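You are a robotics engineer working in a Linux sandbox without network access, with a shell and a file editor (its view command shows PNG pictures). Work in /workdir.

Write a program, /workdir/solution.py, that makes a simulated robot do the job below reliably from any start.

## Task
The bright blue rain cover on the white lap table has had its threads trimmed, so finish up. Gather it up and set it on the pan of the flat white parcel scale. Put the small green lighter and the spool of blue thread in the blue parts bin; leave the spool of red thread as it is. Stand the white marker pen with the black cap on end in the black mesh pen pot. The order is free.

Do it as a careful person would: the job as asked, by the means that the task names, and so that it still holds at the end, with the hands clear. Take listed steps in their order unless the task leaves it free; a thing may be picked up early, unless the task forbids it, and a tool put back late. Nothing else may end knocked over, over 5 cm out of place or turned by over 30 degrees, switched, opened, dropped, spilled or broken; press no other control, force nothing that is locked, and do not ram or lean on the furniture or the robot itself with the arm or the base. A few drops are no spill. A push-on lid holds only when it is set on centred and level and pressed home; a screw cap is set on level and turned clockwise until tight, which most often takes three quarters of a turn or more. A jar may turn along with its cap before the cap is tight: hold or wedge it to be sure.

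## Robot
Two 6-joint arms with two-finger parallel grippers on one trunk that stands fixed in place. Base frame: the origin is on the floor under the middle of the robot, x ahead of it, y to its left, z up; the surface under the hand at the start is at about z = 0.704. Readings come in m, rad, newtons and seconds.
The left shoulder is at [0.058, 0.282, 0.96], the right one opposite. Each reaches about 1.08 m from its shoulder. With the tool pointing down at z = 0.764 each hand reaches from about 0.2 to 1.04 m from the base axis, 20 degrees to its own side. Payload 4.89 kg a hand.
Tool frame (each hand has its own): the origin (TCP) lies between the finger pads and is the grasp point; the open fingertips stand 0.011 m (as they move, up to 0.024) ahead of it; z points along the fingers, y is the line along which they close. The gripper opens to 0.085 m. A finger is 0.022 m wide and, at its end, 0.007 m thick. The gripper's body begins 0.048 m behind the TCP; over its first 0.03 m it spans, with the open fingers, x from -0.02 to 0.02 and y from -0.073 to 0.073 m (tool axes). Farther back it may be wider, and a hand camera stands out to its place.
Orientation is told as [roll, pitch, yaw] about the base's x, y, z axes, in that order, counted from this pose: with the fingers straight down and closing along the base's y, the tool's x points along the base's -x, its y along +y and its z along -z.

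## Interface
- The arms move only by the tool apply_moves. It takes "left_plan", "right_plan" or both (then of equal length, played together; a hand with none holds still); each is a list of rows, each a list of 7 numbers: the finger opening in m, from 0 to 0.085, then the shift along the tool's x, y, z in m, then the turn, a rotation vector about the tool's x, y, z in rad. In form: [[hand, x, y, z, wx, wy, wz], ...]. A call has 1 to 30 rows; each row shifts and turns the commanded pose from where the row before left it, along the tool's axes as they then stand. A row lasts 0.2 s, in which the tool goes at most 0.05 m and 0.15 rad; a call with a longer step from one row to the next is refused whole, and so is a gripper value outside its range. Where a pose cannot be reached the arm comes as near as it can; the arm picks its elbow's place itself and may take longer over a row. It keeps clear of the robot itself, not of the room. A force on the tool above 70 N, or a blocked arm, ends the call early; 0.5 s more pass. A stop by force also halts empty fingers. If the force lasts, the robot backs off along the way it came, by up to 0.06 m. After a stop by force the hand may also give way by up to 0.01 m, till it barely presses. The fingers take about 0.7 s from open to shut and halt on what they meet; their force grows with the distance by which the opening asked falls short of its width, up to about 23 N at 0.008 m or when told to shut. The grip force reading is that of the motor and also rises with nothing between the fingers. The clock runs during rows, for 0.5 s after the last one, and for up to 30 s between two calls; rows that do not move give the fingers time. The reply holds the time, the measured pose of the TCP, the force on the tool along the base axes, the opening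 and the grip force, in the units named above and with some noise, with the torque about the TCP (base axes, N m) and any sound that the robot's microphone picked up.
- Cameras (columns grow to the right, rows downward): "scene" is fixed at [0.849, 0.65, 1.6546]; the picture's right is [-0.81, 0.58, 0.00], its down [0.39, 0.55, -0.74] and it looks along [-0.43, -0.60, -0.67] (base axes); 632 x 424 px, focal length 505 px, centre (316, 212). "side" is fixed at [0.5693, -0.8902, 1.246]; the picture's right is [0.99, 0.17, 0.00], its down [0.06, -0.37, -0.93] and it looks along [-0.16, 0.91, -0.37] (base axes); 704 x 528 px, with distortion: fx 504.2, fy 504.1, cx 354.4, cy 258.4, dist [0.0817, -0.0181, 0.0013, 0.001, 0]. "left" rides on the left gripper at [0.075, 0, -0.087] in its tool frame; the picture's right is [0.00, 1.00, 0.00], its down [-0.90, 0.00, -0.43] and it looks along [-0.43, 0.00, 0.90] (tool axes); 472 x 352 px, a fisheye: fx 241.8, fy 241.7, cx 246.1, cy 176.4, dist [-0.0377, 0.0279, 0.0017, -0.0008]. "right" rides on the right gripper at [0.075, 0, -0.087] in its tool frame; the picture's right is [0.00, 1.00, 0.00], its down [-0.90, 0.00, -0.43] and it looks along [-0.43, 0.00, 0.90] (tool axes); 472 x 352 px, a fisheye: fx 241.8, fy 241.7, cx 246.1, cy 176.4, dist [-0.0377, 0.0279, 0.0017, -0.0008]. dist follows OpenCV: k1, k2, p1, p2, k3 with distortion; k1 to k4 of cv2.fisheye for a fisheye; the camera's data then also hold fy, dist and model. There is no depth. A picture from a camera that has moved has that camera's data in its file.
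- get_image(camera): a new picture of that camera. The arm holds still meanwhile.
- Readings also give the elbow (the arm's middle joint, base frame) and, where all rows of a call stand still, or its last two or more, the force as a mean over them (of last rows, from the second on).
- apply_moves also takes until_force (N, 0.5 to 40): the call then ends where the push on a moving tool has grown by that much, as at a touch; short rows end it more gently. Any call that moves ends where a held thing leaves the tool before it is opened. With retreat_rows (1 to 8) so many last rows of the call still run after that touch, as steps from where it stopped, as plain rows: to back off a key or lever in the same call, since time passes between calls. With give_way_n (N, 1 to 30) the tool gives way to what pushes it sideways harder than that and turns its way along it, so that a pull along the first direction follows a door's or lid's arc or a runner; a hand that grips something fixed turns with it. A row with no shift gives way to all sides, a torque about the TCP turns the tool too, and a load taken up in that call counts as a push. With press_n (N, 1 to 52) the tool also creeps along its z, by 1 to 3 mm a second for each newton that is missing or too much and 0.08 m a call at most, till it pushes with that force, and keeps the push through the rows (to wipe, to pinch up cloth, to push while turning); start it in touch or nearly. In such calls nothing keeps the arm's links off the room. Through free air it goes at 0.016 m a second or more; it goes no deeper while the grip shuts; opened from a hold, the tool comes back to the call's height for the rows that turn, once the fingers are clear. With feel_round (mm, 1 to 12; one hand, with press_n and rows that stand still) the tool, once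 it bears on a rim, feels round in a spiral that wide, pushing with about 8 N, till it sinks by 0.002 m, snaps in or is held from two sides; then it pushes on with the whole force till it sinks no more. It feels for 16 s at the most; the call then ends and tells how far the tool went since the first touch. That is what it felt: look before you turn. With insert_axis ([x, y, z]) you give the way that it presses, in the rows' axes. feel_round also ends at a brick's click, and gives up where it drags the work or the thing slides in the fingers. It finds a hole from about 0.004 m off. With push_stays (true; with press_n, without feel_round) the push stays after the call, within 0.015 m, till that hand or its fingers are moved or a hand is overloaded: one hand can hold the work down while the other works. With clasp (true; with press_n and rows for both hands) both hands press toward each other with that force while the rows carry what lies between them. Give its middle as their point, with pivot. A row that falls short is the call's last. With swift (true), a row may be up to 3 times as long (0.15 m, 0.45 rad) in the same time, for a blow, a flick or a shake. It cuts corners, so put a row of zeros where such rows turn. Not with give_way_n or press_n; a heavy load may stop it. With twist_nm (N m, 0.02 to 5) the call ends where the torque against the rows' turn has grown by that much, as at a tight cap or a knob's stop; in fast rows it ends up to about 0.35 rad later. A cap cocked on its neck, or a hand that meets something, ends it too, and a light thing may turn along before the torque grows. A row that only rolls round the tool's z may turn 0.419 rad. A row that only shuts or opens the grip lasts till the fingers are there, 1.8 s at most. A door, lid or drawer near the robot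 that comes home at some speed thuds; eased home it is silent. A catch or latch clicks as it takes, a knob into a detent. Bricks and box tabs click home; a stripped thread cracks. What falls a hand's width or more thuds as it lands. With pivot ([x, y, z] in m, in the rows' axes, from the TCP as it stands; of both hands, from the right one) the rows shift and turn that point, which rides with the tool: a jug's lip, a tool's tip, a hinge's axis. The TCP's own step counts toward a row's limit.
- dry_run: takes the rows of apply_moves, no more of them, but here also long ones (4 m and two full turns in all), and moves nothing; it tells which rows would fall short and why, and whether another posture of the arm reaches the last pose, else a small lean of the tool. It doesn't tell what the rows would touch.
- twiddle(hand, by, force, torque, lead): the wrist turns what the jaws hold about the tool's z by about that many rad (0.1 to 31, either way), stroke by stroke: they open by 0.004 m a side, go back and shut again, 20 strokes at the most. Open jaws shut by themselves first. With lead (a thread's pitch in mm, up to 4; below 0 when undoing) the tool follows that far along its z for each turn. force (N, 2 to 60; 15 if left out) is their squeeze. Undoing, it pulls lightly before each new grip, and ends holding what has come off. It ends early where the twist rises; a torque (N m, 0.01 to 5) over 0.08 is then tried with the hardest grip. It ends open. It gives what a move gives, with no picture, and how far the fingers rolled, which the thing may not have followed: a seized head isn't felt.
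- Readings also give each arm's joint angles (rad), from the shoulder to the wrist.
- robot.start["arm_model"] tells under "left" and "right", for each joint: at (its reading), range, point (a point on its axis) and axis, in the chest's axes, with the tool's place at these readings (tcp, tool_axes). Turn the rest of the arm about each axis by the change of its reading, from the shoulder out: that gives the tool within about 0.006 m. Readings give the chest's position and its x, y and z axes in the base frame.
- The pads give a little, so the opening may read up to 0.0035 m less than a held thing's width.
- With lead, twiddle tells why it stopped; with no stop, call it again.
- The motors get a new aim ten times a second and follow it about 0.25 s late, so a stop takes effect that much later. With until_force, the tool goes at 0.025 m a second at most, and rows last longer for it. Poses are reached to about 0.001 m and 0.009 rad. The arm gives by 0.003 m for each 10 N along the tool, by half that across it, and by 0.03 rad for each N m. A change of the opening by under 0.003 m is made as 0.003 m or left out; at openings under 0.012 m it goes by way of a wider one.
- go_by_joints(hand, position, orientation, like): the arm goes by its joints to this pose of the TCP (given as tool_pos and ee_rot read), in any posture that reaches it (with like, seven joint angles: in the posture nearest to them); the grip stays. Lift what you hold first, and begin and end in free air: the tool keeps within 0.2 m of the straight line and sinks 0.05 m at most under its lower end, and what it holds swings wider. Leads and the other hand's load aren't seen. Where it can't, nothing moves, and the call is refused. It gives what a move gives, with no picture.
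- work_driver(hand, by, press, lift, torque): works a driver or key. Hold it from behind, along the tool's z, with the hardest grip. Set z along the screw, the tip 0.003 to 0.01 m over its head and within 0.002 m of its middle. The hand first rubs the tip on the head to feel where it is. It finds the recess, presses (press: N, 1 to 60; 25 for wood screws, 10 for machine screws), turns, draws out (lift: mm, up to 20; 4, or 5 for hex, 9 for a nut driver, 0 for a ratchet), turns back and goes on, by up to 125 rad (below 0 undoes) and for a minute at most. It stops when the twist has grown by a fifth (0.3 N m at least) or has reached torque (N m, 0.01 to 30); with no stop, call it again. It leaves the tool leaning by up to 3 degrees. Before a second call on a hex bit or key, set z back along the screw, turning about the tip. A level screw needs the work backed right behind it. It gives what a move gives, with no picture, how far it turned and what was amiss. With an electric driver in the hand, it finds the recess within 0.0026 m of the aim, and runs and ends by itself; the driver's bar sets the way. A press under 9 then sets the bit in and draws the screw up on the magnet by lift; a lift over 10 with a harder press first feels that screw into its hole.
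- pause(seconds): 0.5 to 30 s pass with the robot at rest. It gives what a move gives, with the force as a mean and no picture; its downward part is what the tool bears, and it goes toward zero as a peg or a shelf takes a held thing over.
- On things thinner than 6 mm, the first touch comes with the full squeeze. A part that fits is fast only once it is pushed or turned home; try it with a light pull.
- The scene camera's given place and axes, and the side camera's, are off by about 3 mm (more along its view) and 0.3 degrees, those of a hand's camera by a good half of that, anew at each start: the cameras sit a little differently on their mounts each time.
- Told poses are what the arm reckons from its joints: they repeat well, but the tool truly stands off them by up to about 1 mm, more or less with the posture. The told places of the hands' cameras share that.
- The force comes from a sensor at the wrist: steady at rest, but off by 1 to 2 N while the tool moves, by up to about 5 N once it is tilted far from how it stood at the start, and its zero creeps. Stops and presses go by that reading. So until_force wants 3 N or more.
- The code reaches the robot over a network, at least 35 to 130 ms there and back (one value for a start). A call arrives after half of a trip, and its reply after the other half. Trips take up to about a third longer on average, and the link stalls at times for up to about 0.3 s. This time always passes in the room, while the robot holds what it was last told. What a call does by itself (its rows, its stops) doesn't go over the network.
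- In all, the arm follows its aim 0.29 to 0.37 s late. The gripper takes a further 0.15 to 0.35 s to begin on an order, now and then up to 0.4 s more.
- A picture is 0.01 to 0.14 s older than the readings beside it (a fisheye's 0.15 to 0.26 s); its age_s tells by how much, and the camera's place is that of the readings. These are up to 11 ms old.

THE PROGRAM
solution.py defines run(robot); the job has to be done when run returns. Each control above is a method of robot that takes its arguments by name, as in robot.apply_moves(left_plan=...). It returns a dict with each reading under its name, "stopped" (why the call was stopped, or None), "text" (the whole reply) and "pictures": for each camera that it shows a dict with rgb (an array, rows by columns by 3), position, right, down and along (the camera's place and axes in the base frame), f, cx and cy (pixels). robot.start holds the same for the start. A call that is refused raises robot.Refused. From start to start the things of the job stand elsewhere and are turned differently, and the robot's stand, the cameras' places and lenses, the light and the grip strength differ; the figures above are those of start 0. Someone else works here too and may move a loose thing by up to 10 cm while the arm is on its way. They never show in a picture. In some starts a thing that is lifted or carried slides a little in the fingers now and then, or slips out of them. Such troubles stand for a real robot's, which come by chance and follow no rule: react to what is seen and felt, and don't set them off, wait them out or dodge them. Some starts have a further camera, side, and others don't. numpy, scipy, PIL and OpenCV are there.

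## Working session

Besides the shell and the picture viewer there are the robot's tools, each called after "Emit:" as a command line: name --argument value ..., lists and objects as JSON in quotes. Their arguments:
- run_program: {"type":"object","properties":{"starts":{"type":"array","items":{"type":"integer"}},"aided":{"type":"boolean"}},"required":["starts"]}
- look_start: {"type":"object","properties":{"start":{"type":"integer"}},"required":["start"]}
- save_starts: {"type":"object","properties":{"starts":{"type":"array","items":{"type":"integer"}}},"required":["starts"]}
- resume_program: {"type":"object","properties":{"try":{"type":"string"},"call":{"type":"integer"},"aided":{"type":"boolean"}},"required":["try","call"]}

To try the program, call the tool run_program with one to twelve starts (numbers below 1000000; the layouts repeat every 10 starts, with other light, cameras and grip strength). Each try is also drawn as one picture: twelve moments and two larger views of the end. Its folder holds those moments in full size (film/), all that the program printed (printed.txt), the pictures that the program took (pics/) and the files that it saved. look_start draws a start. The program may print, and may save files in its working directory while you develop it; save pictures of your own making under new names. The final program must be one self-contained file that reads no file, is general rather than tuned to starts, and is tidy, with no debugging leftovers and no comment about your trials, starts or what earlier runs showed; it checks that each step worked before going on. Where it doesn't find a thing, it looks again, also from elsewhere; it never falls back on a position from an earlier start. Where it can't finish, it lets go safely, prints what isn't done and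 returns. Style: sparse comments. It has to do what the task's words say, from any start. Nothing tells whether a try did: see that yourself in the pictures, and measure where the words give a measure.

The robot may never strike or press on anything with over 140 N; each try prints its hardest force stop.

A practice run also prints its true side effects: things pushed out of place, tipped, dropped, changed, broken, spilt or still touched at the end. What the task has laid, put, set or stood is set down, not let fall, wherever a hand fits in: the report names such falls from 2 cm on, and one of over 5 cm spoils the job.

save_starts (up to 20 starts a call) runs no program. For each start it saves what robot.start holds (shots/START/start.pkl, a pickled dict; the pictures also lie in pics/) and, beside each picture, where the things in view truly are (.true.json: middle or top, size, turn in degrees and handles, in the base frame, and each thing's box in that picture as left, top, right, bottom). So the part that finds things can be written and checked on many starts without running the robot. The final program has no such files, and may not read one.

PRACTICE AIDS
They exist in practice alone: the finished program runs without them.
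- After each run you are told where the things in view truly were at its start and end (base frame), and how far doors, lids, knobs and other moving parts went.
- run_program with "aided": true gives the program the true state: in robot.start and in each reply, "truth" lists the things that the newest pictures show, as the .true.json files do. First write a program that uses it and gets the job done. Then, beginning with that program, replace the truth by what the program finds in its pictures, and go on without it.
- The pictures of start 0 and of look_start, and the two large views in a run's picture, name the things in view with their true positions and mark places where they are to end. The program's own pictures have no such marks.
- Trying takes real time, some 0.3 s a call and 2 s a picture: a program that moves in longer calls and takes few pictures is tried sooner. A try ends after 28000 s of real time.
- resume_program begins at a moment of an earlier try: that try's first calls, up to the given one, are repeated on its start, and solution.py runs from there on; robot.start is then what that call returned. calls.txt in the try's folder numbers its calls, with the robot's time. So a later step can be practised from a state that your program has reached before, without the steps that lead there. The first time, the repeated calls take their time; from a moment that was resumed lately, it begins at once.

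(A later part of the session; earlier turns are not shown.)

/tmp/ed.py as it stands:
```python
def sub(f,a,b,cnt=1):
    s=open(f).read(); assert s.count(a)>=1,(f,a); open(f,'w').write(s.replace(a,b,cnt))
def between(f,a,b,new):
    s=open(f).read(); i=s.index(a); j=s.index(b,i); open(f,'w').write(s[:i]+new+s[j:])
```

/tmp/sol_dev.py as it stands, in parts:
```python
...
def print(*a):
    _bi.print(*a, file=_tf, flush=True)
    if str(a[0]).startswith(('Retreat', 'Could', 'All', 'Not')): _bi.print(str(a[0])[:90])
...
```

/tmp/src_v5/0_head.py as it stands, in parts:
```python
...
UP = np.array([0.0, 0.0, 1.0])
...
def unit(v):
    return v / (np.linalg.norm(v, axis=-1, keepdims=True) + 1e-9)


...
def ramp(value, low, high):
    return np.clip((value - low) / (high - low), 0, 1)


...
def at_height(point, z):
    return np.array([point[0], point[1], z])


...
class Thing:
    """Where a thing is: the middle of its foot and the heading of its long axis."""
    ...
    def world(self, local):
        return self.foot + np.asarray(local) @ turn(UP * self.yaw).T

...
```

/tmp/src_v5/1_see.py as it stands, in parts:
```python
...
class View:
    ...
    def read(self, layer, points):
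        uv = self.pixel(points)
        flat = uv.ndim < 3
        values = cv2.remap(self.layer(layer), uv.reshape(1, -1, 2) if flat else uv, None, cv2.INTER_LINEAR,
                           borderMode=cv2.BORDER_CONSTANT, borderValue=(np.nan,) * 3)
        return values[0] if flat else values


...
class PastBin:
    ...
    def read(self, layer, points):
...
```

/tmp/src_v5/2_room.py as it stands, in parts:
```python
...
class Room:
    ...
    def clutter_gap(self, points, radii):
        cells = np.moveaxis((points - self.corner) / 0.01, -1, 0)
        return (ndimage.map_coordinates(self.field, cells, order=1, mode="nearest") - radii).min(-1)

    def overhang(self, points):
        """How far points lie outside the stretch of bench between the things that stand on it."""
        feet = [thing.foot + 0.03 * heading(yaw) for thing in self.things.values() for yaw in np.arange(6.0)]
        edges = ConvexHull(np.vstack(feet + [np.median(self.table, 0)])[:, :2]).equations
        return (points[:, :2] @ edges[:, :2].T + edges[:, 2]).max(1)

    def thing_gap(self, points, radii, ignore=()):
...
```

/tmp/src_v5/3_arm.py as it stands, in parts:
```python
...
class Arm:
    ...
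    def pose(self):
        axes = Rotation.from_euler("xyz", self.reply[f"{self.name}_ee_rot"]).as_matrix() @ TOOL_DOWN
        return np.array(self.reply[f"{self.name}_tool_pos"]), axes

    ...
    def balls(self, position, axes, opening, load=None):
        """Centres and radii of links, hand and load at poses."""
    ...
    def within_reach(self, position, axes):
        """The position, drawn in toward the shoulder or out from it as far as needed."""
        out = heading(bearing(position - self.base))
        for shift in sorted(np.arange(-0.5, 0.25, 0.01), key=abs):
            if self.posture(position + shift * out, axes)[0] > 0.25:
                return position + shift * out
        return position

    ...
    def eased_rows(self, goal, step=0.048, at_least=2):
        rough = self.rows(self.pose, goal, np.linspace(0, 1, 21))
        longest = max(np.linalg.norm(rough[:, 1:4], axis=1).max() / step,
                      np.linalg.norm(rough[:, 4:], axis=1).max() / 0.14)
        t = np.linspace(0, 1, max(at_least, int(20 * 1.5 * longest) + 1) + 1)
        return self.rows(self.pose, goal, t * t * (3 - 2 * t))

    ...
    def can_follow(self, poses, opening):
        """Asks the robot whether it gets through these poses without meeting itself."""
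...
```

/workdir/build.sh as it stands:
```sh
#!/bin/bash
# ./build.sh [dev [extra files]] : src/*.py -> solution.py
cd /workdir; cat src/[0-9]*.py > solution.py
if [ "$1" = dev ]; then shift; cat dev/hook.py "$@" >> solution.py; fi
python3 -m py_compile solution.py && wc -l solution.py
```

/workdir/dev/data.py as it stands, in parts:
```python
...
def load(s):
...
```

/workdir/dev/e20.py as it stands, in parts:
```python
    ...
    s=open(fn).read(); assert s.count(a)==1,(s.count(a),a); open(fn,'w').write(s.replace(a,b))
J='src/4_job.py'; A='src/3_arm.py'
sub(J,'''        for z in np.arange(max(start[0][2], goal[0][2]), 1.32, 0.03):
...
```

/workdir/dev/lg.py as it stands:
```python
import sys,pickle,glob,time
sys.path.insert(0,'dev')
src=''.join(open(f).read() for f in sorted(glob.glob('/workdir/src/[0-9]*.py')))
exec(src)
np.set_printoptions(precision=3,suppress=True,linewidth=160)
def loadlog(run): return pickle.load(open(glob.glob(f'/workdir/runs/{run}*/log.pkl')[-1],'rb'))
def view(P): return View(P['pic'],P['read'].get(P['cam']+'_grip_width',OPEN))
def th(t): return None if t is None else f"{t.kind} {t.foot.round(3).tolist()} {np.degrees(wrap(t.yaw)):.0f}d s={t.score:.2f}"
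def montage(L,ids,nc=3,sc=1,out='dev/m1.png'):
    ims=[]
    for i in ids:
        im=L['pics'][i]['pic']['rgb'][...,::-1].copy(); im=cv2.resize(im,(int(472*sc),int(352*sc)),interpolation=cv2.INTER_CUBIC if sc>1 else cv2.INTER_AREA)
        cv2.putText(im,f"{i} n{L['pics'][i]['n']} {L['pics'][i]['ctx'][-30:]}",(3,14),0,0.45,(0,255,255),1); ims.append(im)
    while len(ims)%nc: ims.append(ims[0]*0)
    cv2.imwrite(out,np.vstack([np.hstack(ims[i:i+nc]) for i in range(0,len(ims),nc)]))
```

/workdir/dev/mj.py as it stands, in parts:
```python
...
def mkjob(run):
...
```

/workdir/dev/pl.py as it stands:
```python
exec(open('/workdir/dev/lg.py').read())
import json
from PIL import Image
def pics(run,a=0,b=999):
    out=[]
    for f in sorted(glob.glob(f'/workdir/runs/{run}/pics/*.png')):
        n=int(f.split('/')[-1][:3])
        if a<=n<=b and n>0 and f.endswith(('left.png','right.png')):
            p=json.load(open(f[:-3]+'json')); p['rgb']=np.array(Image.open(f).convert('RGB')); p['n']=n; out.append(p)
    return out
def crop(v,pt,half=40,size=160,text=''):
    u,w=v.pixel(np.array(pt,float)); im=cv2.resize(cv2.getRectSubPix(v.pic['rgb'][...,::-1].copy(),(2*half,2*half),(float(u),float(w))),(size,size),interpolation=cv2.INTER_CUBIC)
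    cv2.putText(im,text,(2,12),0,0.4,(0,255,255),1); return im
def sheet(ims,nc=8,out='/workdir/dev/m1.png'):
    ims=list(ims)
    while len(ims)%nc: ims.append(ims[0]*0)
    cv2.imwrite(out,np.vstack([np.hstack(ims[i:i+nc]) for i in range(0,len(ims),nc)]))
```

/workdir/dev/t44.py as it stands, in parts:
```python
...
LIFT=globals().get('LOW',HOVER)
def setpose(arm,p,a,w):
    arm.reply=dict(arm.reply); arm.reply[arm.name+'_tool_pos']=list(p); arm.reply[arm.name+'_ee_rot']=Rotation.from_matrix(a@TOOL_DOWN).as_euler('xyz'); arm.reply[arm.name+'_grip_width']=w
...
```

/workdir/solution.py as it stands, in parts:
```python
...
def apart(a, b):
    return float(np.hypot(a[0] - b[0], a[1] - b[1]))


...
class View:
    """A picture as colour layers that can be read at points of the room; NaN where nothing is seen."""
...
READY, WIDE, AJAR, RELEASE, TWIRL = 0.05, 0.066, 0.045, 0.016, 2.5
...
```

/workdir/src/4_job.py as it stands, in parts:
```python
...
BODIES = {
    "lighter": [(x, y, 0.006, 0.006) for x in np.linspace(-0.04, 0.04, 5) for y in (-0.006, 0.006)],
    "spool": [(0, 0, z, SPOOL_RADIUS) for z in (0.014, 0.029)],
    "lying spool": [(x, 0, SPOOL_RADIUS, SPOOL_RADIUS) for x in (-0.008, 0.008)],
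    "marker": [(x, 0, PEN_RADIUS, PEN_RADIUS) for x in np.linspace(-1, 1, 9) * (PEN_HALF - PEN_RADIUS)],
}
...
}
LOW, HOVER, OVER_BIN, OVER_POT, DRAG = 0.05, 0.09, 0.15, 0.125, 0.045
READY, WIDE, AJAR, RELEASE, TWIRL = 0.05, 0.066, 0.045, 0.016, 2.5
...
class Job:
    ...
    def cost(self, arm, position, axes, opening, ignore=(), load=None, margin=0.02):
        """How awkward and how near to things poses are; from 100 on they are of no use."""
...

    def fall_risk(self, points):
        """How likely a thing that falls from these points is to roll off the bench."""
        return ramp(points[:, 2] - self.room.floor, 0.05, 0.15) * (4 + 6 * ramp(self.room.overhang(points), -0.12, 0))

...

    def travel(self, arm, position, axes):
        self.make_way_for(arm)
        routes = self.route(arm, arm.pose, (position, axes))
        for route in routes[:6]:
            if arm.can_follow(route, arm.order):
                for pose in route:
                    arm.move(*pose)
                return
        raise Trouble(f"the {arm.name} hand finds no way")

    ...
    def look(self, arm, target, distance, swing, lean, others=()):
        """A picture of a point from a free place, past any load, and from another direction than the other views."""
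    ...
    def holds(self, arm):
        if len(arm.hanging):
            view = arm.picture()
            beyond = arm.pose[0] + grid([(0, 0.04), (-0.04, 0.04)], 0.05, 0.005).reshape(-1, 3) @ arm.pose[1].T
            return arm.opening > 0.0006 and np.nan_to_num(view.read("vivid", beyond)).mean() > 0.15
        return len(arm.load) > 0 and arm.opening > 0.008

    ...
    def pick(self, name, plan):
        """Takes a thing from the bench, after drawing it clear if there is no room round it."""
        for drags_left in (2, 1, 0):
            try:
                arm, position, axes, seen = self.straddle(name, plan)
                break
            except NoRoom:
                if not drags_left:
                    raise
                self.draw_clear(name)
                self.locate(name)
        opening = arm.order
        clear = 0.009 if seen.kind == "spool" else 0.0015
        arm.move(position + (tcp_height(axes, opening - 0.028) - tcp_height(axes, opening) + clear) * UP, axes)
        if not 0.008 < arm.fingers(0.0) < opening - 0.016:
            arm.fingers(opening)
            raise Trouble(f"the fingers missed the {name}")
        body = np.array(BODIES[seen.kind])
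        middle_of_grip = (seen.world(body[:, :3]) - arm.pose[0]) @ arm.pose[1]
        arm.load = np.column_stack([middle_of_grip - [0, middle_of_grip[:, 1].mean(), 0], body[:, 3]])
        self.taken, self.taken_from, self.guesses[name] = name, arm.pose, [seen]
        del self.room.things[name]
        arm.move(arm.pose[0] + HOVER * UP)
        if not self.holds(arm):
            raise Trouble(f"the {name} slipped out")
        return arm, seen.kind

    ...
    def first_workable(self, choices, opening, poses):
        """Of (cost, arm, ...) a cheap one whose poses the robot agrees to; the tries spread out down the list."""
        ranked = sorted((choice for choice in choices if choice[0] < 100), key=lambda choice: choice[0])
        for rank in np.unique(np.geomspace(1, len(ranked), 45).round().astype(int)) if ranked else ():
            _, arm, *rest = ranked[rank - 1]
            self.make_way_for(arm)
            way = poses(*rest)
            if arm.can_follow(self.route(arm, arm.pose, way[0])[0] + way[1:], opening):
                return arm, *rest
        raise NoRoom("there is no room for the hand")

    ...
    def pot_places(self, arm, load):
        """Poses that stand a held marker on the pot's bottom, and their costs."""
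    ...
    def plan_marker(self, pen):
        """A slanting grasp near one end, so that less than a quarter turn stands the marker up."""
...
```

```bash
cd /workdir; cat > /tmp/e.py <<'E'
import sys; sys.path.insert(0,'dev')
from ed import *
between('src/4_job.py','    def fall_risk(self, points):','    def travel(self, arm','''    def price(self, arm, start, route):
        """Length and nearness to things of a route; a load costs more high up and near the bench's edge."""
        total, worst = 0.0, 0.0
        for a, b in zip([start] + route, route):
            length = np.linalg.norm(b[0] - a[0]) + 0.1 * Rotation.from_matrix(a[1].T @ b[1]).magnitude()
            positions, axes = arm.between(a, b, np.linspace(0, 1, 11 + int(length / 0.015)))
            tips = positions[:, None] + np.vstack([(0, 0, 0.03, 0), arm.load])[:, :3] @ np.swapaxes(axes, 1, 2)
            height = tips[..., 2].min(1) - self.room.floor
            costs = self.cost(arm, positions, axes, arm.opening, margin=0.04) + 100 * ramp(height, 0.04, 0.01)
            total += 0.1 + length * (1 + costs.mean())
            if len(arm.load):
                edge = ramp(self.room.overhang(tips.mean(1)), -0.12, 0)
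                total += (0.1 + length) * np.mean(ramp(height, 0.05, 0.15) * (2 + 4 * edge))
            worst = max(worst, costs.max())
        return total + 0.2 * worst

    def route(self, arm, start, goal):
        """Lists of poses to go through, best first: straight, over the top, or low till near the goal."""
        routes, price = [[goal]], partial(self.price, arm, start)
        for z in np.arange(min(start[0][2], goal[0][2]) + 0.04, 1.34, 0.04):
            over = [(arm.within_reach(at_height(p, z), axes), axes) for p, axes in (start, goal) if z > p[2]]
            routes.append(over + [goal])
        if len(arm.load) and start[0][2] < goal[0][2]:
            inward = unit(np.median(self.room.table, 0) - goal[0])
            turning = [start[0] + share * (goal[0] - start[0]) + aside * inward
                       for share, aside in product((0.2, 0.35, 0.5, 0.65), (0, 0.04, 0.08))]
            routes.append(min(([(at_height(p, z), goal[1]) for z in (start[0][2], goal[0][2] + 0.02)] + [goal]
                               for p in turning), key=price))
        return sorted(routes, key=price)

''')
sub('src/4_job.py','LOW, HOVER, OVER_BIN, OVER_POT, DRAG = 0.05,','LOW, HOVER, OVER_BIN, OVER_POT, DRAG = 0.055,')
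sub('src/4_job.py','        arm.move(arm.pose[0] + HOVER * UP)\n        if not self.holds(arm):','        arm.move(arm.pose[0] + LOW * UP)\n        if not self.holds(arm):')
sub('src/4_job.py','if arm.can_follow(self.route(arm, arm.pose, way[0])[0] + way[1:], opening):','if any(arm.can_follow(route + way[1:], opening) for route in self.route(arm, arm.pose, way[0])[:2]):')
E
python3 /tmp/e.py; python3 dev/t44.py | tail -12; cat > dev/t45.py <<'E'
exec(open('/workdir/dev/t44.py').read().split('def one')[0])
def one(s):
    L,J=mkjob(f'012_start{s}'); T=J.room.things
    T['red spool']=Thing('spool',T['scale'].world([-0.02,-0.44,0])); T.pop('lighter'); T.pop('spool')
    J.first_workable=lambda ch,o,poses: min(ch,key=lambda c:c[0])[1:]
    t=T['marker']; arm,p,a=J.plan_marker(t); p=p+0.005*UP; body=np.array(BODIES['marker']); del T['marker']
    arm.load=np.column_stack([(t.world(body[:,:3])-p)@a,body[:,3]]); arm.order=0; setpose(arm,p+LIFT*UP,a,0.018); J.make_way_for=lambda a:None; S=dict(gap=1,low=1,high=0,edge=0,top=0,legs=0,tall=1)
    def move(*pose):
        n=len(arm.eased_rows(pose,0.035)); u=np.linspace(0,1,n+1)[1:]; u=np.r_[u*u*(3-2*u),1,1]; P,A=arm.between(arm.pose,pose,u); c=P+A@arm.load[:,:3].mean(0); B=arm.balls(P,A,0.018)
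        S['gap']=min(S['gap'],J.room.thing_gap(*B).min()); S['tall']=min(S['tall'],J.room.clutter_gap(*B).min()); S['low']=min(S['low'],(B[0][...,2]-B[1]).min()-0.7); h=c[:,2]>0.785; S['high']+=0.2*h.sum(); S['edge']+=0.2*(h&(J.room.overhang(c)>-0.0)).sum(); S['top']=max(S['top'],c[:,2].max()-0.7); S['legs']+=1; setpose(arm,*pose,0.018)
    arm.move=move; arm.picture=lambda:None
    J.look(arm,T['pot'].foot+0.03*UP,0.3,0,0.0); q,b,c=min(zip(*J.pot_places(arm,arm.load)),key=lambda x:x[2]); J.travel(arm,q+OVER_POT*UP,b)
    return f"{s} {arm.name[0]} "+' '.join(f'{k} {v:.3g}' for k,v in S.items())
if __name__=='__main__':
    with Pool(2) as p: print('\n'.join(p.map(one,range(120,130))))
E
python3 dev/t45.py; mv src /tmp/src_new; cp -r /tmp/src_v5 src; echo old; python3 dev/t45.py; rm -r src; mv /tmp/src_new src
```

```text
120 li r legs 3 top 0.91 T  7.0 high 2.2 edge 0.0 gap 0.028 cpu 0.3 | sp r legs 3 top 0.91 T  8.6 high 2.6 edge 0.4 gap 0.031 cpu 0.2
121 li r legs 3 top 0.91 T  7.8 high 2.2 edge 0.0 gap 0.035 cpu 0.2 | sp r legs 3 top 0.90 T 14.0 high 2.6 edge 2.6 gap 0.028 cpu 0.2
122 li r legs 2 top 0.89 T  5.4 high 2.0 edge 2.0 gap 0.021 cpu 0.2 | sp r legs 3 top 0.91 T  8.2 high 2.4 edge 0.0 gap 0.042 cpu 0.2
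123 li r legs 3 top 0.91 T  6.6 high 2.2 edge 0.4 gap 0.037 cpu 0.3 | sp r legs 3 top 0.90 T  8.6 high 2.4 edge 0.0 gap 0.043 cpu 0.2
124 li l legs 3 top 0.91 T 12.0 high 2.2 edge 0.0 gap 0.021 cpu 0.2 | sp l legs 2 top 0.88 T  5.0 high 2.0 edge 2.0 gap 0.026 cpu 0.2
125 li l legs 3 top 0.91 T 12.2 high 2.6 edge 0.0 gap 0.024 cpu 0.2 | sp l legs 2 top 0.88 T  5.6 high 2.4 edge 2.4 gap 0.024 cpu 0.2
126 li r legs 3 top 0.92 T 10.4 high 2.2 edge 0.0 gap 0.022 cpu 0.2 | sp r legs 3 top 0.91 T  8.0 high 2.6 edge 0.0 gap 0.040 cpu 0.2
127 li l legs 3 top 0.91 T  9.2 high 2.4 edge 0.0 gap 0.043 cpu 0.2 | sp l legs 2 top 0.89 T  7.4 high 3.2 edge 3.2 gap 0.023 cpu 0.2
128 li l legs 3 top 0.92 T  7.0 high 2.2 edge 0.0 gap 0.032 cpu 0.2 | sp l legs 3 top 0.91 T  8.4 high 2.6 edge 0.0 gap 0.044 cpu 0.2
129 li l legs 3 top 0.91 T  8.6 high 2.2 edge 0.4 gap 0.026 cpu 0.2 | sp l legs 3 top 0.90 T  7.0 high 2.8 edge 0.2 gap 0.038 cpu 0.2
[[2.24 0.28 8.62]
 [2.56 1.08 8.08]]
120 l gap 0.0332 low 0.0563 high 6.2 edge 0 top 0.207 legs 2 tall 0.128
121 r gap 0.0282 low 0.0562 high 5.4 edge 0 top 0.199 legs 2 tall 0.069
122 r gap 0.0296 low 0.0639 high 11.8 edge 0 top 0.199 legs 3 tall 0.179
123 l gap 0.0324 low 0.0569 high 5.2 edge 0 top 0.199 legs 2 tall 0.0651
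124 l gap 0.0279 low 0.0553 high 6.8 edge 0 top 0.199 legs 2 tall 0.123
125 l gap 0.028 low 0.0554 high 6.6 edge 0.8 top 0.199 legs 2 tall 0.156
126 l gap 0.03 low 0.0576 high 5.4 edge 0 top 0.199 legs 2 tall 0.0841
127 l gap 0.0172 low 0.0554 high 6.4 edge 0.4 top 0.199 legs 2 tall 0.154
128 l gap 0.0333 low 0.0576 high 5.8 edge 0 top 0.207 legs 2 tall 0.0852
129 l gap 0.0287 low 0.0561 high 5.6 edge 0 top 0.199 legs 2 tall 0.0572
old
120 l gap 0.0332 low 0.091 high 7 edge 0 top 0.207 legs 2 tall 0.129
121 r gap 0.034 low 0.0907 high 7.6 edge 0 top 0.228 legs 4 tall 0.069
122 r gap 0.034 low 0.102 high 13.2 edge 0 top 0.227 legs 5 tall 0.179
123 l gap 0.0324 low 0.0916 high 5.6 edge 0 top 0.199 legs 2 tall 0.0664
124 l gap 0.034 low 0.0902 high 9.8 edge 0 top 0.227 legs 4 tall 0.123
125 l gap 0.034 low 0.0902 high 9.4 edge 2 top 0.227 legs 4 tall 0.156
126 l gap 0.03 low 0.0918 high 5.8 edge 0 top 0.199 legs 2 tall 0.1
127 l gap 0.034 low 0.0902 high 9.2 edge 1.6 top 0.227 legs 4 tall 0.154
128 l gap 0.0333 low 0.0919 high 6.2 edge 0 top 0.207 legs 2 tall 0.0908
129 l gap 0.0287 low 0.0907 high 6.4 edge 0 top 0.199 legs 2 tall 0.0572
```

```bash
cd /workdir; cat > dev/t46.py <<'E'
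# last look into the bin for runs given as run:x:y:yaw
exec(open('/workdir/dev/pl.py').read())
ims=[]
for arg in sys.argv[1:]:
    run,x,y,yaw=arg.split(':'); box=Thing('bin',np.array([float(x),float(y),0.7]),np.radians(float(yaw)-90))
    got=[(p,View(p,READY)) for p in pics(run,50,999)]; got=[(p,v) for p,v in got if apart(v.eye,box.foot)<0.2 and 1.0<v.eye[2]<1.2]
    p,v=got[-1]; ims.append(crop(v,box.foot+0.03*UP,100,280,f"{run[-3:]} {p['n']}"))
sheet(ims,len(ims))
E
python3 dev/t46.py 023_start196:0.333:0.387:65; ./build.sh; awk 'length>120' solution.py; cp solution.py /tmp/final_v6.py; rm -rf /tmp/src_v6; cp -r src /tmp/src_v6
```

```text
1493 solution.py
```

View /workdir/dev/m1.png

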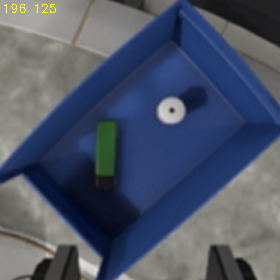

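Emit:
run_program --starts '[200,201,202,203,204,205,206,207,208,209]'

```text
start 200: the program ran to its end; ended at 445 s after 245 calls; force stops 0; side effects: none; picture: runs/024_start200/film.png
truly, at the start (base frame, m): marker pen middle [0.442, -0.176, 0.709], turned -145.0 degrees; pen pot middle [0.363, -0.311, 0.749], turned 115.0 degrees; thread spool middle [0.29, 0.085, 0.721], turned 9.0 degrees; parts bin middle [0.324, 0.344, 0.762], turned 161.0 degrees; thread lighter middle [0.416, 0.15, 0.706], turned 51.0 degrees; bright blue rain cover middle [0.894, 0.033, 0.96], its own corners (two of the hem, then the upper outer ends) [[0.809, 0.119, 0.967], [0.803, -0.018, 0.959], [0.954, -0.12, 0.971], [0.999, 0.147, 0.959]], the middle of its top edge [0.983, 0.017, 0.953], 90% lying open; parcel scale pan top [0.388, -0.03, 0.718], turned -90.0 degrees; bottle cap middle [0.558, -0.458, 0.891], turned 110.0 degrees; water bottle middle [0.558, -0.458, 0.799], turned 110.0 degrees; lap table middle [0.852, -0.051, 0.931], turned -90.0 degrees
truly, at the end (base frame, m): marker pen middle [0.365, -0.308, 0.771], turned -76.0 degrees; pen pot middle [0.363, -0.311, 0.749], turned 115.0 degrees; thread spool middle [0.332, 0.384, 0.725], turned 126.0 degrees; parts bin middle [0.324, 0.344, 0.763], turned 161.0 degrees; thread lighter middle [0.3, 0.304, 0.71], turned 29.0 degrees; bright blue rain cover middle [0.393, -0.043, 0.741], its own corners (two of the hem, then the upper outer ends) [[0.364, -0.108, 0.719], [0.452, -0.043, 0.738], [0.462, -0.004, 0.718], [0.419, -0.026, 0.719]], the middle of its top edge [0.349, -0.006, 0.737], 29% lying open; parcel scale pan top [0.388, -0.03, 0.718], turned -90.0 degrees; bottle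 cap middle [0.558, -0.458, 0.891], turned 110.0 degrees
truly, parts that move: parcel scale tare button slides from 0 (shut) to 2 (open) mm: -0 at the start, -0 to -0 on the way, -0 at the end; left folding leg turns from 0 (shut) to 96 (open) degrees: -0 at the start, -0 to -0 on the way, -0 at the end; right folding leg turns from 0 (shut) to 96 (open) degrees: -0 at the start, -0 to -0 on the way, -0 at the end
Retreating: the left hand was stopped: stopped in row 3 (left hand): the held thing left the tool; the commanded pose is now the measured one
All done.

start 201: the program ran to its end; ended at 369 s after 204 calls; force stops 0; side effects: none; picture: runs/024_start201/film.png
truly, at the start (base frame, m): marker pen middle [0.38, -0.305, 0.709], turned -108.0 degrees; pen pot middle [0.272, -0.41, 0.749], turned -47.0 degrees; thread spool middle [0.49, 0.333, 0.721], turned 127.0 degrees; parts bin middle [0.326, 0.391, 0.762], turned 6.0 degrees; thread lighter middle [0.303, 0.175, 0.706], turned 90.0 degrees; bright blue rain cover middle [0.894, 0.033, 0.96], its own corners (two of the hem, then the upper outer ends) [[0.809, 0.12, 0.967], [0.803, -0.018, 0.959], [0.954, -0.12, 0.971], [0.999, 0.147, 0.959]], the middle of its top edge [0.983, 0.017, 0.953], 90% lying open; parcel scale pan top [0.388, -0.03, 0.718], turned -90.0 degrees; lap table middle [0.852, -0.051, 0.931], turned -90.0 degrees; bottle cap middle [0.558, -0.458, 0.891], turned 110.0 degrees; mains cord middle [0.591, 0.306, 0.708]; USB charger middle [0.586, 0.546, 0.748], turned -95.0 degrees; USB connector middle [0.598, 0.422, 0.703], turned 91.0 degrees
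truly, at the end (base frame, m): marker pen middle [0.273, -0.409, 0.771], turned -170.0 degrees; pen pot middle [0.272, -0.41, 0.749], turned -47.0 degrees; thread spool middle [0.301, 0.427, 0.725], turned 170.0 degrees; parts bin middle [0.326, 0.391, 0.763], turned 6.0 degrees; thread lighter middle [0.309, 0.354, 0.71], turned -39.0 degrees; bright blue rain cover middle [0.381, -0.034, 0.742], its own corners (two of the hem, then the upper outer ends) [[0.307, -0.038, 0.731], [0.372, -0.082, 0.72], [0.41, -0.109, 0.723], [0.399, -0.038, 0.718]], the middle of its top edge [0.437, -0.002, 0.764], 34% lying open; parcel scale pan top [0.388, -0.03, 0.718], turned -90.0 degrees; bottle cap middle [0.558, -0.458, 0.891], turned 110.0 degrees
truly, parts that move: parcel scale tare button slides from 0 (shut) to 2 (open) mm: -0 at the start, -0 to -0 on the way, -0 at the end; left folding leg turns from 0 (shut) to 96 (open) degrees: -0 at the start, -0 to -0 on the way, -0 at the end; right folding leg turns from 0 (shut) to 96 (open) degrees: -0 at the start, -0 to -0 on the way, -0 at the end
All done.

start 202: the program ran to its end; ended at 401 s after 223 calls; force stops 0; side effects: none; picture: runs/024_start202/film.png
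truly, at the start (base frame, m): marker pen middle [0.291, -0.248, 0.709], turned 121.0 degrees; pen pot middle [0.278, -0.386, 0.749], turned -44.0 degrees; thread spool middle [0.333, 0.101, 0.721], turned -167.0 degrees; parts bin middle [0.295, 0.328, 0.763], turned 53.0 degrees; thread lighter middle [0.256, 0.138, 0.706], turned -21.0 degrees; bright blue rain cover middle [0.844, -0.017, 0.96], its own corners (two of the hem, then the upper outer ends) [[0.759, 0.07, 0.967], [0.753, -0.068, 0.959], [0.904, -0.17, 0.971], [0.949, 0.097, 0.959]], the middle of its top edge [0.933, -0.033, 0.953], 90% lying open; parcel scale pan top [0.338, -0.08, 0.718], turned -90.0 degrees; bottle cap middle [0.508, -0.508, 0.891], turned 110.0 degrees; parcel scale tare button middle [0.234, -0.135, 0.719], slid to -0.0 (shut 0.0, open 0.002); parcel scale middle [0.32, -0.08, 0.709], turned -90.0 degrees; mains cord middle [0.541, 0.256, 0.708]; water bottle middle [0.508, -0.508, 0.799], turned 110.0 degrees; thread spool middle [0.35, -0.52, 0.721], turned -90.0 degrees; USB connector middle [0.548, 0.372, 0.703], turned 91.0 degrees; USB charger middle [0.536, 0.496, 0.748], turned -95.0 degrees; white extension plug middle [0.54, 0.538, 0.73], turned -95.0 degrees
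truly, at the end (base frame, m): marker pen middle [0.278, -0.384, 0.771], turned 62.0 degrees; pen pot middle [0.278, -0.386, 0.749], turned -44.0 degrees; thread spool middle [0.276, 0.343, 0.725], turned 156.0 degrees; parts bin middle [0.295, 0.328, 0.763], turned 53.0 degrees; thread lighter middle [0.317, 0.294, 0.71], turned 53.0 degrees; bright blue rain cover middle [0.343, -0.092, 0.741], its own corners (two of the hem, then the upper outer ends) [[0.308, -0.15, 0.72], [0.407, -0.118, 0.718], [0.401, -0.035, 0.724], [0.354, -0.026, 0.728]], the middle of its top edge [0.294, -0.065, 0.741], 30% lying open; parcel scale pan top [0.338, -0.08, 0.718], turned -90.0 degrees; bottle cap middle [0.508, -0.508, 0.891], turned 110.0 degrees
truly, parts that move: parcel scale tare button slides from 0 (shut) to 2 (open) mm: -0 at the start, -0 to -0 on the way, -0 at the end; left folding leg turns from 0 (shut) to 96 (open) degrees: -0 at the start, -0 to -0 on the way, 0 at the end; right folding leg turns from 0 (shut) to 96 (open) degrees: -0 at the start, -0 to -0 on the way, -0 at the end
Retreating: the fingers missed the marker
All done.

start 203: the program ran to its end; ended at 389 s after 202 calls; force stops 0; side effects: none; picture: runs/024_start203/film.png
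truly, at the start (base frame, m): marker pen middle [0.446, -0.174, 0.71], turned -8.0 degrees; pen pot middle [0.313, -0.485, 0.749], turned 1.0 degrees; thread spool middle [0.45, 0.206, 0.721], turned -176.0 degrees; parts bin middle [0.335, 0.388, 0.762], turned -61.0 degrees; thread lighter middle [0.299, 0.186, 0.706], turned 160.0 degrees; bright blue rain cover middle [0.894, 0.033, 0.96], its own corners (two of the hem, then the upper outer ends) [[0.809, 0.12, 0.967], [0.803, -0.018, 0.959], [0.954, -0.12, 0.971], [0.999, 0.147, 0.959]], the middle of its top edge [0.983, 0.017, 0.953], 90% lying open; parcel scale pan top [0.388, -0.03, 0.718], turned -90.0 degrees; bottle cap middle [0.558, -0.458, 0.891], turned 110.0 degrees; lap table middle [0.852, -0.051, 0.931], turned -90.0 degrees; mains plug middle [0.65, 0.085, 0.725], turned -90.0 degrees; mains cord middle [0.591, 0.306, 0.708]
truly, at the end (base frame, m): marker pen middle [0.319, -0.498, 0.769], turned -77.0 degrees; pen pot middle [0.313, -0.485, 0.749], turned 2.0 degrees; thread spool middle [0.382, 0.391, 0.725], turned -62.0 degrees; parts bin middle [0.335, 0.388, 0.763], turned -61.0 degrees; thread lighter middle [0.296, 0.386, 0.71], turned 165.0 degrees; bright blue rain cover middle [0.38, -0.038, 0.739], its own corners (two of the hem, then the upper outer ends) [[0.302, -0.051, 0.723], [0.338, -0.037, 0.719], [0.387, -0.11, 0.724], [0.395, -0.041, 0.718]], the middle of its top edge [0.426, -0.002, 0.763], 33% lying open; parcel scale pan top [0.388, -0.03, 0.718], turned -90.0 degrees; bottle cap middle [0.558, -0.458, 0.891], turned 110.0 degrees
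truly, parts that move: parcel scale tare button slides from 0 (shut) to 2 (open) mm: -0 at the start, -0 to -0 on the way, -0 at the end; left folding leg turns from 0 (shut) to 96 (open) degrees: -0 at the start, -0 to -0 on the way, -0 at the end; right folding leg turns from 0 (shut) to 96 (open) degrees: -0 at the start, -0 to -0 on the way, -0 at the end
All done.

start 204: the program ran to its end; ended at 380 s after 222 calls; force stops 0; side effects: none; picture: runs/024_start204/film.png
truly, at the start (base frame, m): marker pen middle [0.359, -0.058, 0.709], turned -100.0 degrees; pen pot middle [0.359, -0.216, 0.749], turned 153.0 degrees; thread spool middle [0.675, 0.373, 0.721], turned -43.0 degrees; parts bin middle [0.873, 0.337, 0.762], turned -38.0 degrees; thread lighter middle [0.685, 0.254, 0.706], turned -152.0 degrees; bright blue rain cover middle [0.938, -0.255, 0.96], its own corners (two of the hem, then the upper outer ends) [[0.939, -0.134, 0.967], [0.838, -0.227, 0.959], [0.872, -0.406, 0.971], [1.093, -0.249, 0.959]], the middle of its top edge [0.99, -0.33, 0.953], 90% lying open; parcel scale pan top [0.536, 0.058, 0.718], turned -135.0 degrees; bottle cap middle [0.354, -0.365, 0.891], turned 65.0 degrees
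truly, at the end (base frame, m): marker pen middle [0.362, -0.214, 0.771], turned -81.0 degrees; pen pot middle [0.359, -0.216, 0.749], turned 153.0 degrees; thread spool middle [0.883, 0.382, 0.725], turned -132.0 degrees; parts bin middle [0.873, 0.337, 0.763], turned -38.0 degrees; thread lighter middle [0.825, 0.32, 0.71], turned 7.0 degrees; bright blue rain cover middle [0.542, 0.052, 0.741], its own corners (two of the hem, then the upper outer ends) [[0.589, 0.032, 0.718], [0.604, 0.084, 0.749], [0.505, 0.121, 0.719], [0.499, 0.051, 0.719]], the middle of its top edge [0.493, -0.001, 0.751], 30% lying open; parcel scale pan top [0.536, 0.058, 0.718], turned -135.0 degrees; scouring sponge middle [0.792, -0.507, 0.963]
truly, parts that move: parcel scale tare button slides from 0 (shut) to 2 (open) mm: -0 at the start, -0 to -0 on the way, -0 at the end; left folding leg turns from 0 (shut) to 96 (open) degrees: -0 at the start, -0 to -0 on the way, 0 at the end; right folding leg turns from 0 (shut) to 96 (open) degrees: -0 at the start, -0 to -0 on the way, -0 at the end
All done.

start 205: the program ran to its end; ended at 336 s after 194 calls; force stops 0; side effects: none; picture: runs/024_start205/film.png
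truly, at the start (base frame, m): marker pen middle [0.32, -0.011, 0.709], turned 54.0 degrees; pen pot middle [0.355, -0.131, 0.749], turned 169.0 degrees; thread spool middle [0.615, 0.325, 0.721], turned -142.0 degrees; parts bin middle [0.818, 0.403, 0.762], turned 158.0 degrees; thread lighter middle [0.556, 0.273, 0.706], turned 72.0 degrees; bright blue rain cover middle [0.938, -0.255, 0.96], its own corners (two of the hem, then the upper outer ends) [[0.94, -0.134, 0.967], [0.838, -0.227, 0.959], [0.872, -0.405, 0.971], [1.093, -0.249, 0.959]], the middle of its top edge [0.99, -0.33, 0.953], 90% lying open; parcel scale pan top [0.536, 0.058, 0.718], turned -135.0 degrees; bottle cap middle [0.354, -0.365, 0.891], turned 65.0 degrees; lap table middle [0.849, -0.285, 0.931], turned -135.0 degrees; water bottle middle [0.354, -0.365, 0.799], turned 65.0 degrees
truly, at the end (base frame, m): marker pen middle [0.357, -0.132, 0.771], turned -73.0 degrees; pen pot middle [0.355, -0.131, 0.749], turned 169.0 degrees; thread spool middle [0.784, 0.376, 0.725], turned -153.0 degrees; parts bin middle [0.818, 0.403, 0.763], turned 158.0 degrees; thread lighter middle [0.819, 0.451, 0.71], turned -67.0 degrees; bright blue rain cover middle [0.537, 0.057, 0.741], its own corners (two of the hem, then the upper outer ends) [[0.523, -0.011, 0.726], [0.604, 0.051, 0.723], [0.563, 0.08, 0.718], [0.505, 0.092, 0.718]], the middle of its top edge [0.5, 0.109, 0.747], 27% lying open; parcel scale pan top [0.536, 0.058, 0.718], turned -135.0 degrees; scouring sponge middle [0.792, -0.507, 0.963]
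truly, parts that move: parcel scale tare button slides from 0 (shut) to 2 (open) mm: -0 at the start, -0 to -0 on the way, -0 at the end; right folding leg turns from 0 (shut) to 96 (open) degrees: -0 at the start, -0 to -0 on the way, -0 at the end; left folding leg turns from 0 (shut) to 96 (open) degrees: -0 at the start, -0 to -0 on the way, -0 at the end
All done.

start 206: the program ran to its end; ended at 349 s after 201 calls; force stops 0; side effects: none; picture: runs/024_start206/film.png
truly, at the start (base frame, m): marker pen middle [0.332, -0.239, 0.709], turned -15.0 degrees; pen pot middle [0.284, -0.337, 0.749], turned 84.0 degrees; thread spool middle [0.368, 0.072, 0.721], turned 167.0 degrees; parts bin middle [0.333, 0.387, 0.762], turned 65.0 degrees; thread lighter middle [0.367, 0.209, 0.706], turned 133.0 degrees; bright blue rain cover middle [0.844, -0.017, 0.96], its own corners (two of the hem, then the upper outer ends) [[0.759, 0.069, 0.967], [0.753, -0.068, 0.959], [0.904, -0.17, 0.971], [0.949, 0.097, 0.959]], the middle of its top edge [0.933, -0.033, 0.953], 90% lying open; parcel scale pan top [0.338, -0.08, 0.718], turned -90.0 degrees; lap table middle [0.802, -0.101, 0.931], turned -90.0 degrees; bottle cap middle [0.508, -0.508, 0.891], turned 110.0 degrees; mains cord middle [0.541, 0.256, 0.708]
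truly, at the end (base frame, m): marker pen middle [0.286, -0.337, 0.771], turned -88.0 degrees; pen pot middle [0.284, -0.337, 0.749], turned 84.0 degrees; thread spool middle [0.291, 0.403, 0.725], turned 57.0 degrees; parts bin middle [0.333, 0.387, 0.763], turned 65.0 degrees; thread lighter middle [0.365, 0.355, 0.71], turned -160.0 degrees; bright blue rain cover middle [0.343, -0.092, 0.742], its own corners (two of the hem, then the upper outer ends) [[0.292, -0.123, 0.719], [0.372, -0.144, 0.721], [0.414, -0.031, 0.718], [0.356, -0.074, 0.718]], the middle of its top edge [0.312, -0.055, 0.752], 31% lying open; parcel scale pan top [0.338, -0.08, 0.718], turned -90.0 degrees; bottle cap middle [0.508, -0.508, 0.891], turned 110.0 degrees
truly, parts that move: parcel scale tare button slides from 0 (shut) to 2 (open) mm: -0 at the start, -0 to -0 on the way, -0 at the end; left folding leg turns from 0 (shut) to 96 (open) degrees: -0 at the start, -0 to -0 on the way, -0 at the end; long power strip switch turns from -11 (shut) to 11 (open) degrees: 11 at the start, 11 to 11 on the way, 11 at the end; right folding leg turns from 0 (shut) to 96 (open) degrees: -0 at the start, -0 to -0 on the way, -0 at the end
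All done.

start 207: the program ran to its end; ended at 348 s after 212 calls; force stops 0; side effects: none; picture: runs/024_start207/film.png
truly, at the start (base frame, m): marker pen middle [0.277, -0.141, 0.709], turned 76.0 degrees; pen pot middle [0.477, -0.153, 0.749], turned -103.0 degrees; thread spool middle [0.749, 0.348, 0.721], turned 37.0 degrees; parts bin middle [0.934, 0.401, 0.762], turned 169.0 degrees; thread lighter middle [0.815, 0.119, 0.706], turned 45.0 degrees; bright blue rain cover middle [1.009, -0.255, 0.96], its own corners (two of the hem, then the upper outer ends) [[1.01, -0.134, 0.967], [0.909, -0.227, 0.959], [0.943, -0.405, 0.971], [1.164, -0.249, 0.959]], the middle of its top edge [1.061, -0.33, 0.953], 90% lying open; parcel scale pan top [0.607, 0.058, 0.718], turned -135.0 degrees; bottle cap middle [0.424, -0.365, 0.891], turned 65.0 degrees; water bottle middle [0.424, -0.365, 0.799], turned 65.0 degrees; lap table middle [0.92, -0.285, 0.931], turned -135.0 degrees
truly, at the end (base frame, m): marker pen middle [0.477, -0.15, 0.771], turned -41.0 degrees; pen pot middle [0.477, -0.153, 0.749], turned -103.0 degrees; thread spool middle [0.934, 0.361, 0.725], turned 143.0 degrees; parts bin middle [0.934, 0.401, 0.763], turned 169.0 degrees; thread lighter middle [0.936, 0.44, 0.71], turned 119.0 degrees; bright blue rain cover middle [0.612, 0.055, 0.738], its own corners (two of the hem, then the upper outer ends) [[0.653, -0.017, 0.736], [0.679, 0.074, 0.77], [0.668, 0.072, 0.72], [0.582, 0.048, 0.718]], the middle of its top edge [0.555, 0.108, 0.728], 42% lying open; parcel scale pan top [0.607, 0.058, 0.718], turned -135.0 degrees; scouring sponge middle [0.863, -0.507, 0.963]
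truly, parts that move: parcel scale tare button slides from 0 (shut) to 2 (open) mm: -0 at the start, -0 to -0 on the way, -0 at the end; left folding leg turns from 0 (shut) to 96 (open) degrees: -0 at the start, -0 to -0 on the way, 0 at the end; long power strip switch turns from -11 (shut) to 11 (open) degrees: 11 at the start, 11 to 11 on the way, 11 at the end; right folding leg turns from 0 (shut) to 96 (open) degrees: -0 at the start, -0 to -0 on the way, 0 at the end
Retreating: the hand came down on something at the lighter
All done.

start 208: the program ran to its end; ended at 376 s after 235 calls; force stops 0; side effects: none; picture: runs/024_start208/film.png
truly, at the start (base frame, m): marker pen middle [0.377, -0.217, 0.709], turned 127.0 degrees; pen pot middle [0.27, -0.109, 0.749], turned 45.0 degrees; thread spool middle [0.689, 0.016, 0.721], turned -118.0 degrees; parts bin middle [0.856, 0.279, 0.762], turned -3.0 degrees; thread lighter middle [0.575, 0.192, 0.706], turned -14.0 degrees; bright blue rain cover middle [0.938, -0.326, 0.96], its own corners (two of the hem, then the upper outer ends) [[0.94, -0.204, 0.967], [0.838, -0.298, 0.959], [0.872, -0.476, 0.971], [1.093, -0.32, 0.959]], the middle of its top edge [0.99, -0.4, 0.953], 90% lying open; parcel scale pan top [0.536, -0.013, 0.718], turned -135.0 degrees; bottle cap middle [0.354, -0.436, 0.891], turned 65.0 degrees; lap table middle [0.849, -0.356, 0.931], turned -135.0 degrees
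truly, at the end (base frame, m): marker pen middle [0.257, -0.119, 0.77], turned 30.0 degrees; pen pot middle [0.27, -0.109, 0.749], turned 45.0 degrees; thread spool middle [0.875, 0.257, 0.718], turned 70.0 degrees; parts bin middle [0.856, 0.279, 0.763], turned -3.0 degrees; thread lighter middle [0.839, 0.24, 0.71], turned -8.0 degrees; bright blue rain cover middle [0.537, -0.008, 0.742], its own corners (two of the hem, then the upper outer ends) [[0.6, -0.045, 0.726], [0.578, 0.042, 0.738], [0.549, 0.023, 0.737], [0.512, 0.044, 0.737]], the middle of its top edge [0.486, -0.031, 0.734], 25% lying open; parcel scale pan top [0.536, -0.013, 0.718], turned -135.0 degrees; scouring sponge middle [0.792, -0.577, 0.963]
truly, parts that move: parcel scale tare button slides from 0 (shut) to 2 (open) mm: -0 at the start, -0 to -0 on the way, -0 at the end; left folding leg turns from 0 (shut) to 96 (open) degrees: -0 at the start, -0 to -0 on the way, -0 at the end; long power strip switch turns from -11 (shut) to 11 (open) degrees: 11 at the start, 11 to 11 on the way, 11 at the end; right folding leg turns from 0 (shut) to 96 (open) degrees: -0 at the start, -0 to -0 on the way, -0 at the end
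Retreating: the spool slipped out
All done.

start 209: the program ran to its end; ended at 371 s after 223 calls; force stops 0; side effects: none; picture: runs/024_start209/film.png
truly, at the start (base frame, m): marker pen middle [0.344, -0.09, 0.709], turned -134.0 degrees; pen pot middle [0.226, -0.112, 0.749], turned 39.0 degrees; thread spool middle [0.65, 0.146, 0.721], turned 26.0 degrees; parts bin middle [0.798, 0.347, 0.762], turned -139.0 degrees; thread lighter middle [0.652, 0.282, 0.706], turned -76.0 degrees; bright blue rain cover middle [0.938, -0.255, 0.96], its own corners (two of the hem, then the upper outer ends) [[0.94, -0.134, 0.967], [0.838, -0.227, 0.959], [0.872, -0.405, 0.971], [1.093, -0.249, 0.959]], the middle of its top edge [0.99, -0.33, 0.953], 90% lying open; parcel scale pan top [0.536, 0.058, 0.718], turned -135.0 degrees; bottle cap middle [0.354, -0.365, 0.891], turned 65.0 degrees; lap table middle [0.849, -0.285, 0.931], turned -135.0 degrees; parcel scale middle [0.523, 0.071, 0.709], turned -135.0 degrees; water bottle middle [0.354, -0.365, 0.799], turned 65.0 degrees
truly, at the end (base frame, m): marker pen middle [0.224, -0.113, 0.771], turned 160.0 degrees; pen pot middle [0.226, -0.112, 0.749], turned 39.0 degrees; thread spool middle [0.75, 0.359, 0.725], turned 42.0 degrees; parts bin middle [0.798, 0.347, 0.763], turned -139.0 degrees; thread lighter middle [0.808, 0.291, 0.71], turned 87.0 degrees; bright blue rain cover middle [0.548, 0.048, 0.742], its own corners (two of the hem, then the upper outer ends) [[0.546, -0.013, 0.718], [0.619, 0.053, 0.731], [0.585, 0.076, 0.718], [0.549, 0.096, 0.718]], the middle of its top edge [0.491, 0.078, 0.75], 29% lying open; parcel scale pan top [0.536, 0.058, 0.718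], turned -135.0 degrees; scouring sponge middle [0.792, -0.507, 0.963]
truly, parts that move: parcel scale tare button slides from 0 (shut) to 2 (open) mm: -0 at the start, -0 to -0 on the way, -0 at the end; left folding leg turns from 0 (shut) to 96 (open) degrees: -0 at the start, -0 to -0 on the way, 0 at the end; right folding leg turns from 0 (shut) to 96 (open) degrees: -0 at the start, -0 to -0 on the way, -0 at the end
Retreating: the left hand was stopped: stopped in row 14 (left hand): the held thing left the tool; the commanded pose is now the measured one
All done.
```

```bash
cd /workdir && cmp solution.py /tmp/final_v6.py && echo same && python3 -m py_compile solution.py && echo compiles && wc -l solution.py && grep -nE "open\(|pickle|imwrite|np\.save|np\.load|truth|\.true|os\.environ" solution.py; grep -nE "^(import|from) " solution.py; grep -nE "#" solution.py | head -60
```

```text
same
compiles
1493 solution.py
2:from dataclasses import dataclass
3:from functools import lru_cache, partial
4:from itertools import combinations, product
6:import cv2
7:import numpy as np
8:from scipy import ndimage, optimize
9:from scipy.spatial import ConvexHull
10:from scipy.spatial.transform import Rotation
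24:# Sizes of the things, in metres.
87:# ---------------------------------------------------------------- pictures
227:# ---------------------------------------------------------------- things
547:# ---------------------------------------------------------------- the room
588:# Solids of the things as (x0, x1, y, half width, rounding, top).
646:# ---------------------------------------------------------------- the arms
824:# ---------------------------------------------------------------- the job
826:# Where each hand takes pictures of the bench, as (x, y to its own side, z, lean); it rests at the last.
839:# Ways to take a thing: turns and skews of the hand, and its greatest shift, pitch and roll.
869:    # ------------------------------------------------------------ getting about
943:    # ------------------------------------------------------------ looking
1060:    # ------------------------------------------------------------ taking and leaving
1199:    # ------------------------------------------------------------ lighter and spool
1283:    # ------------------------------------------------------------ marker
1352:    # ------------------------------------------------------------ cover
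1453:    # ------------------------------------------------------------ all of it
```

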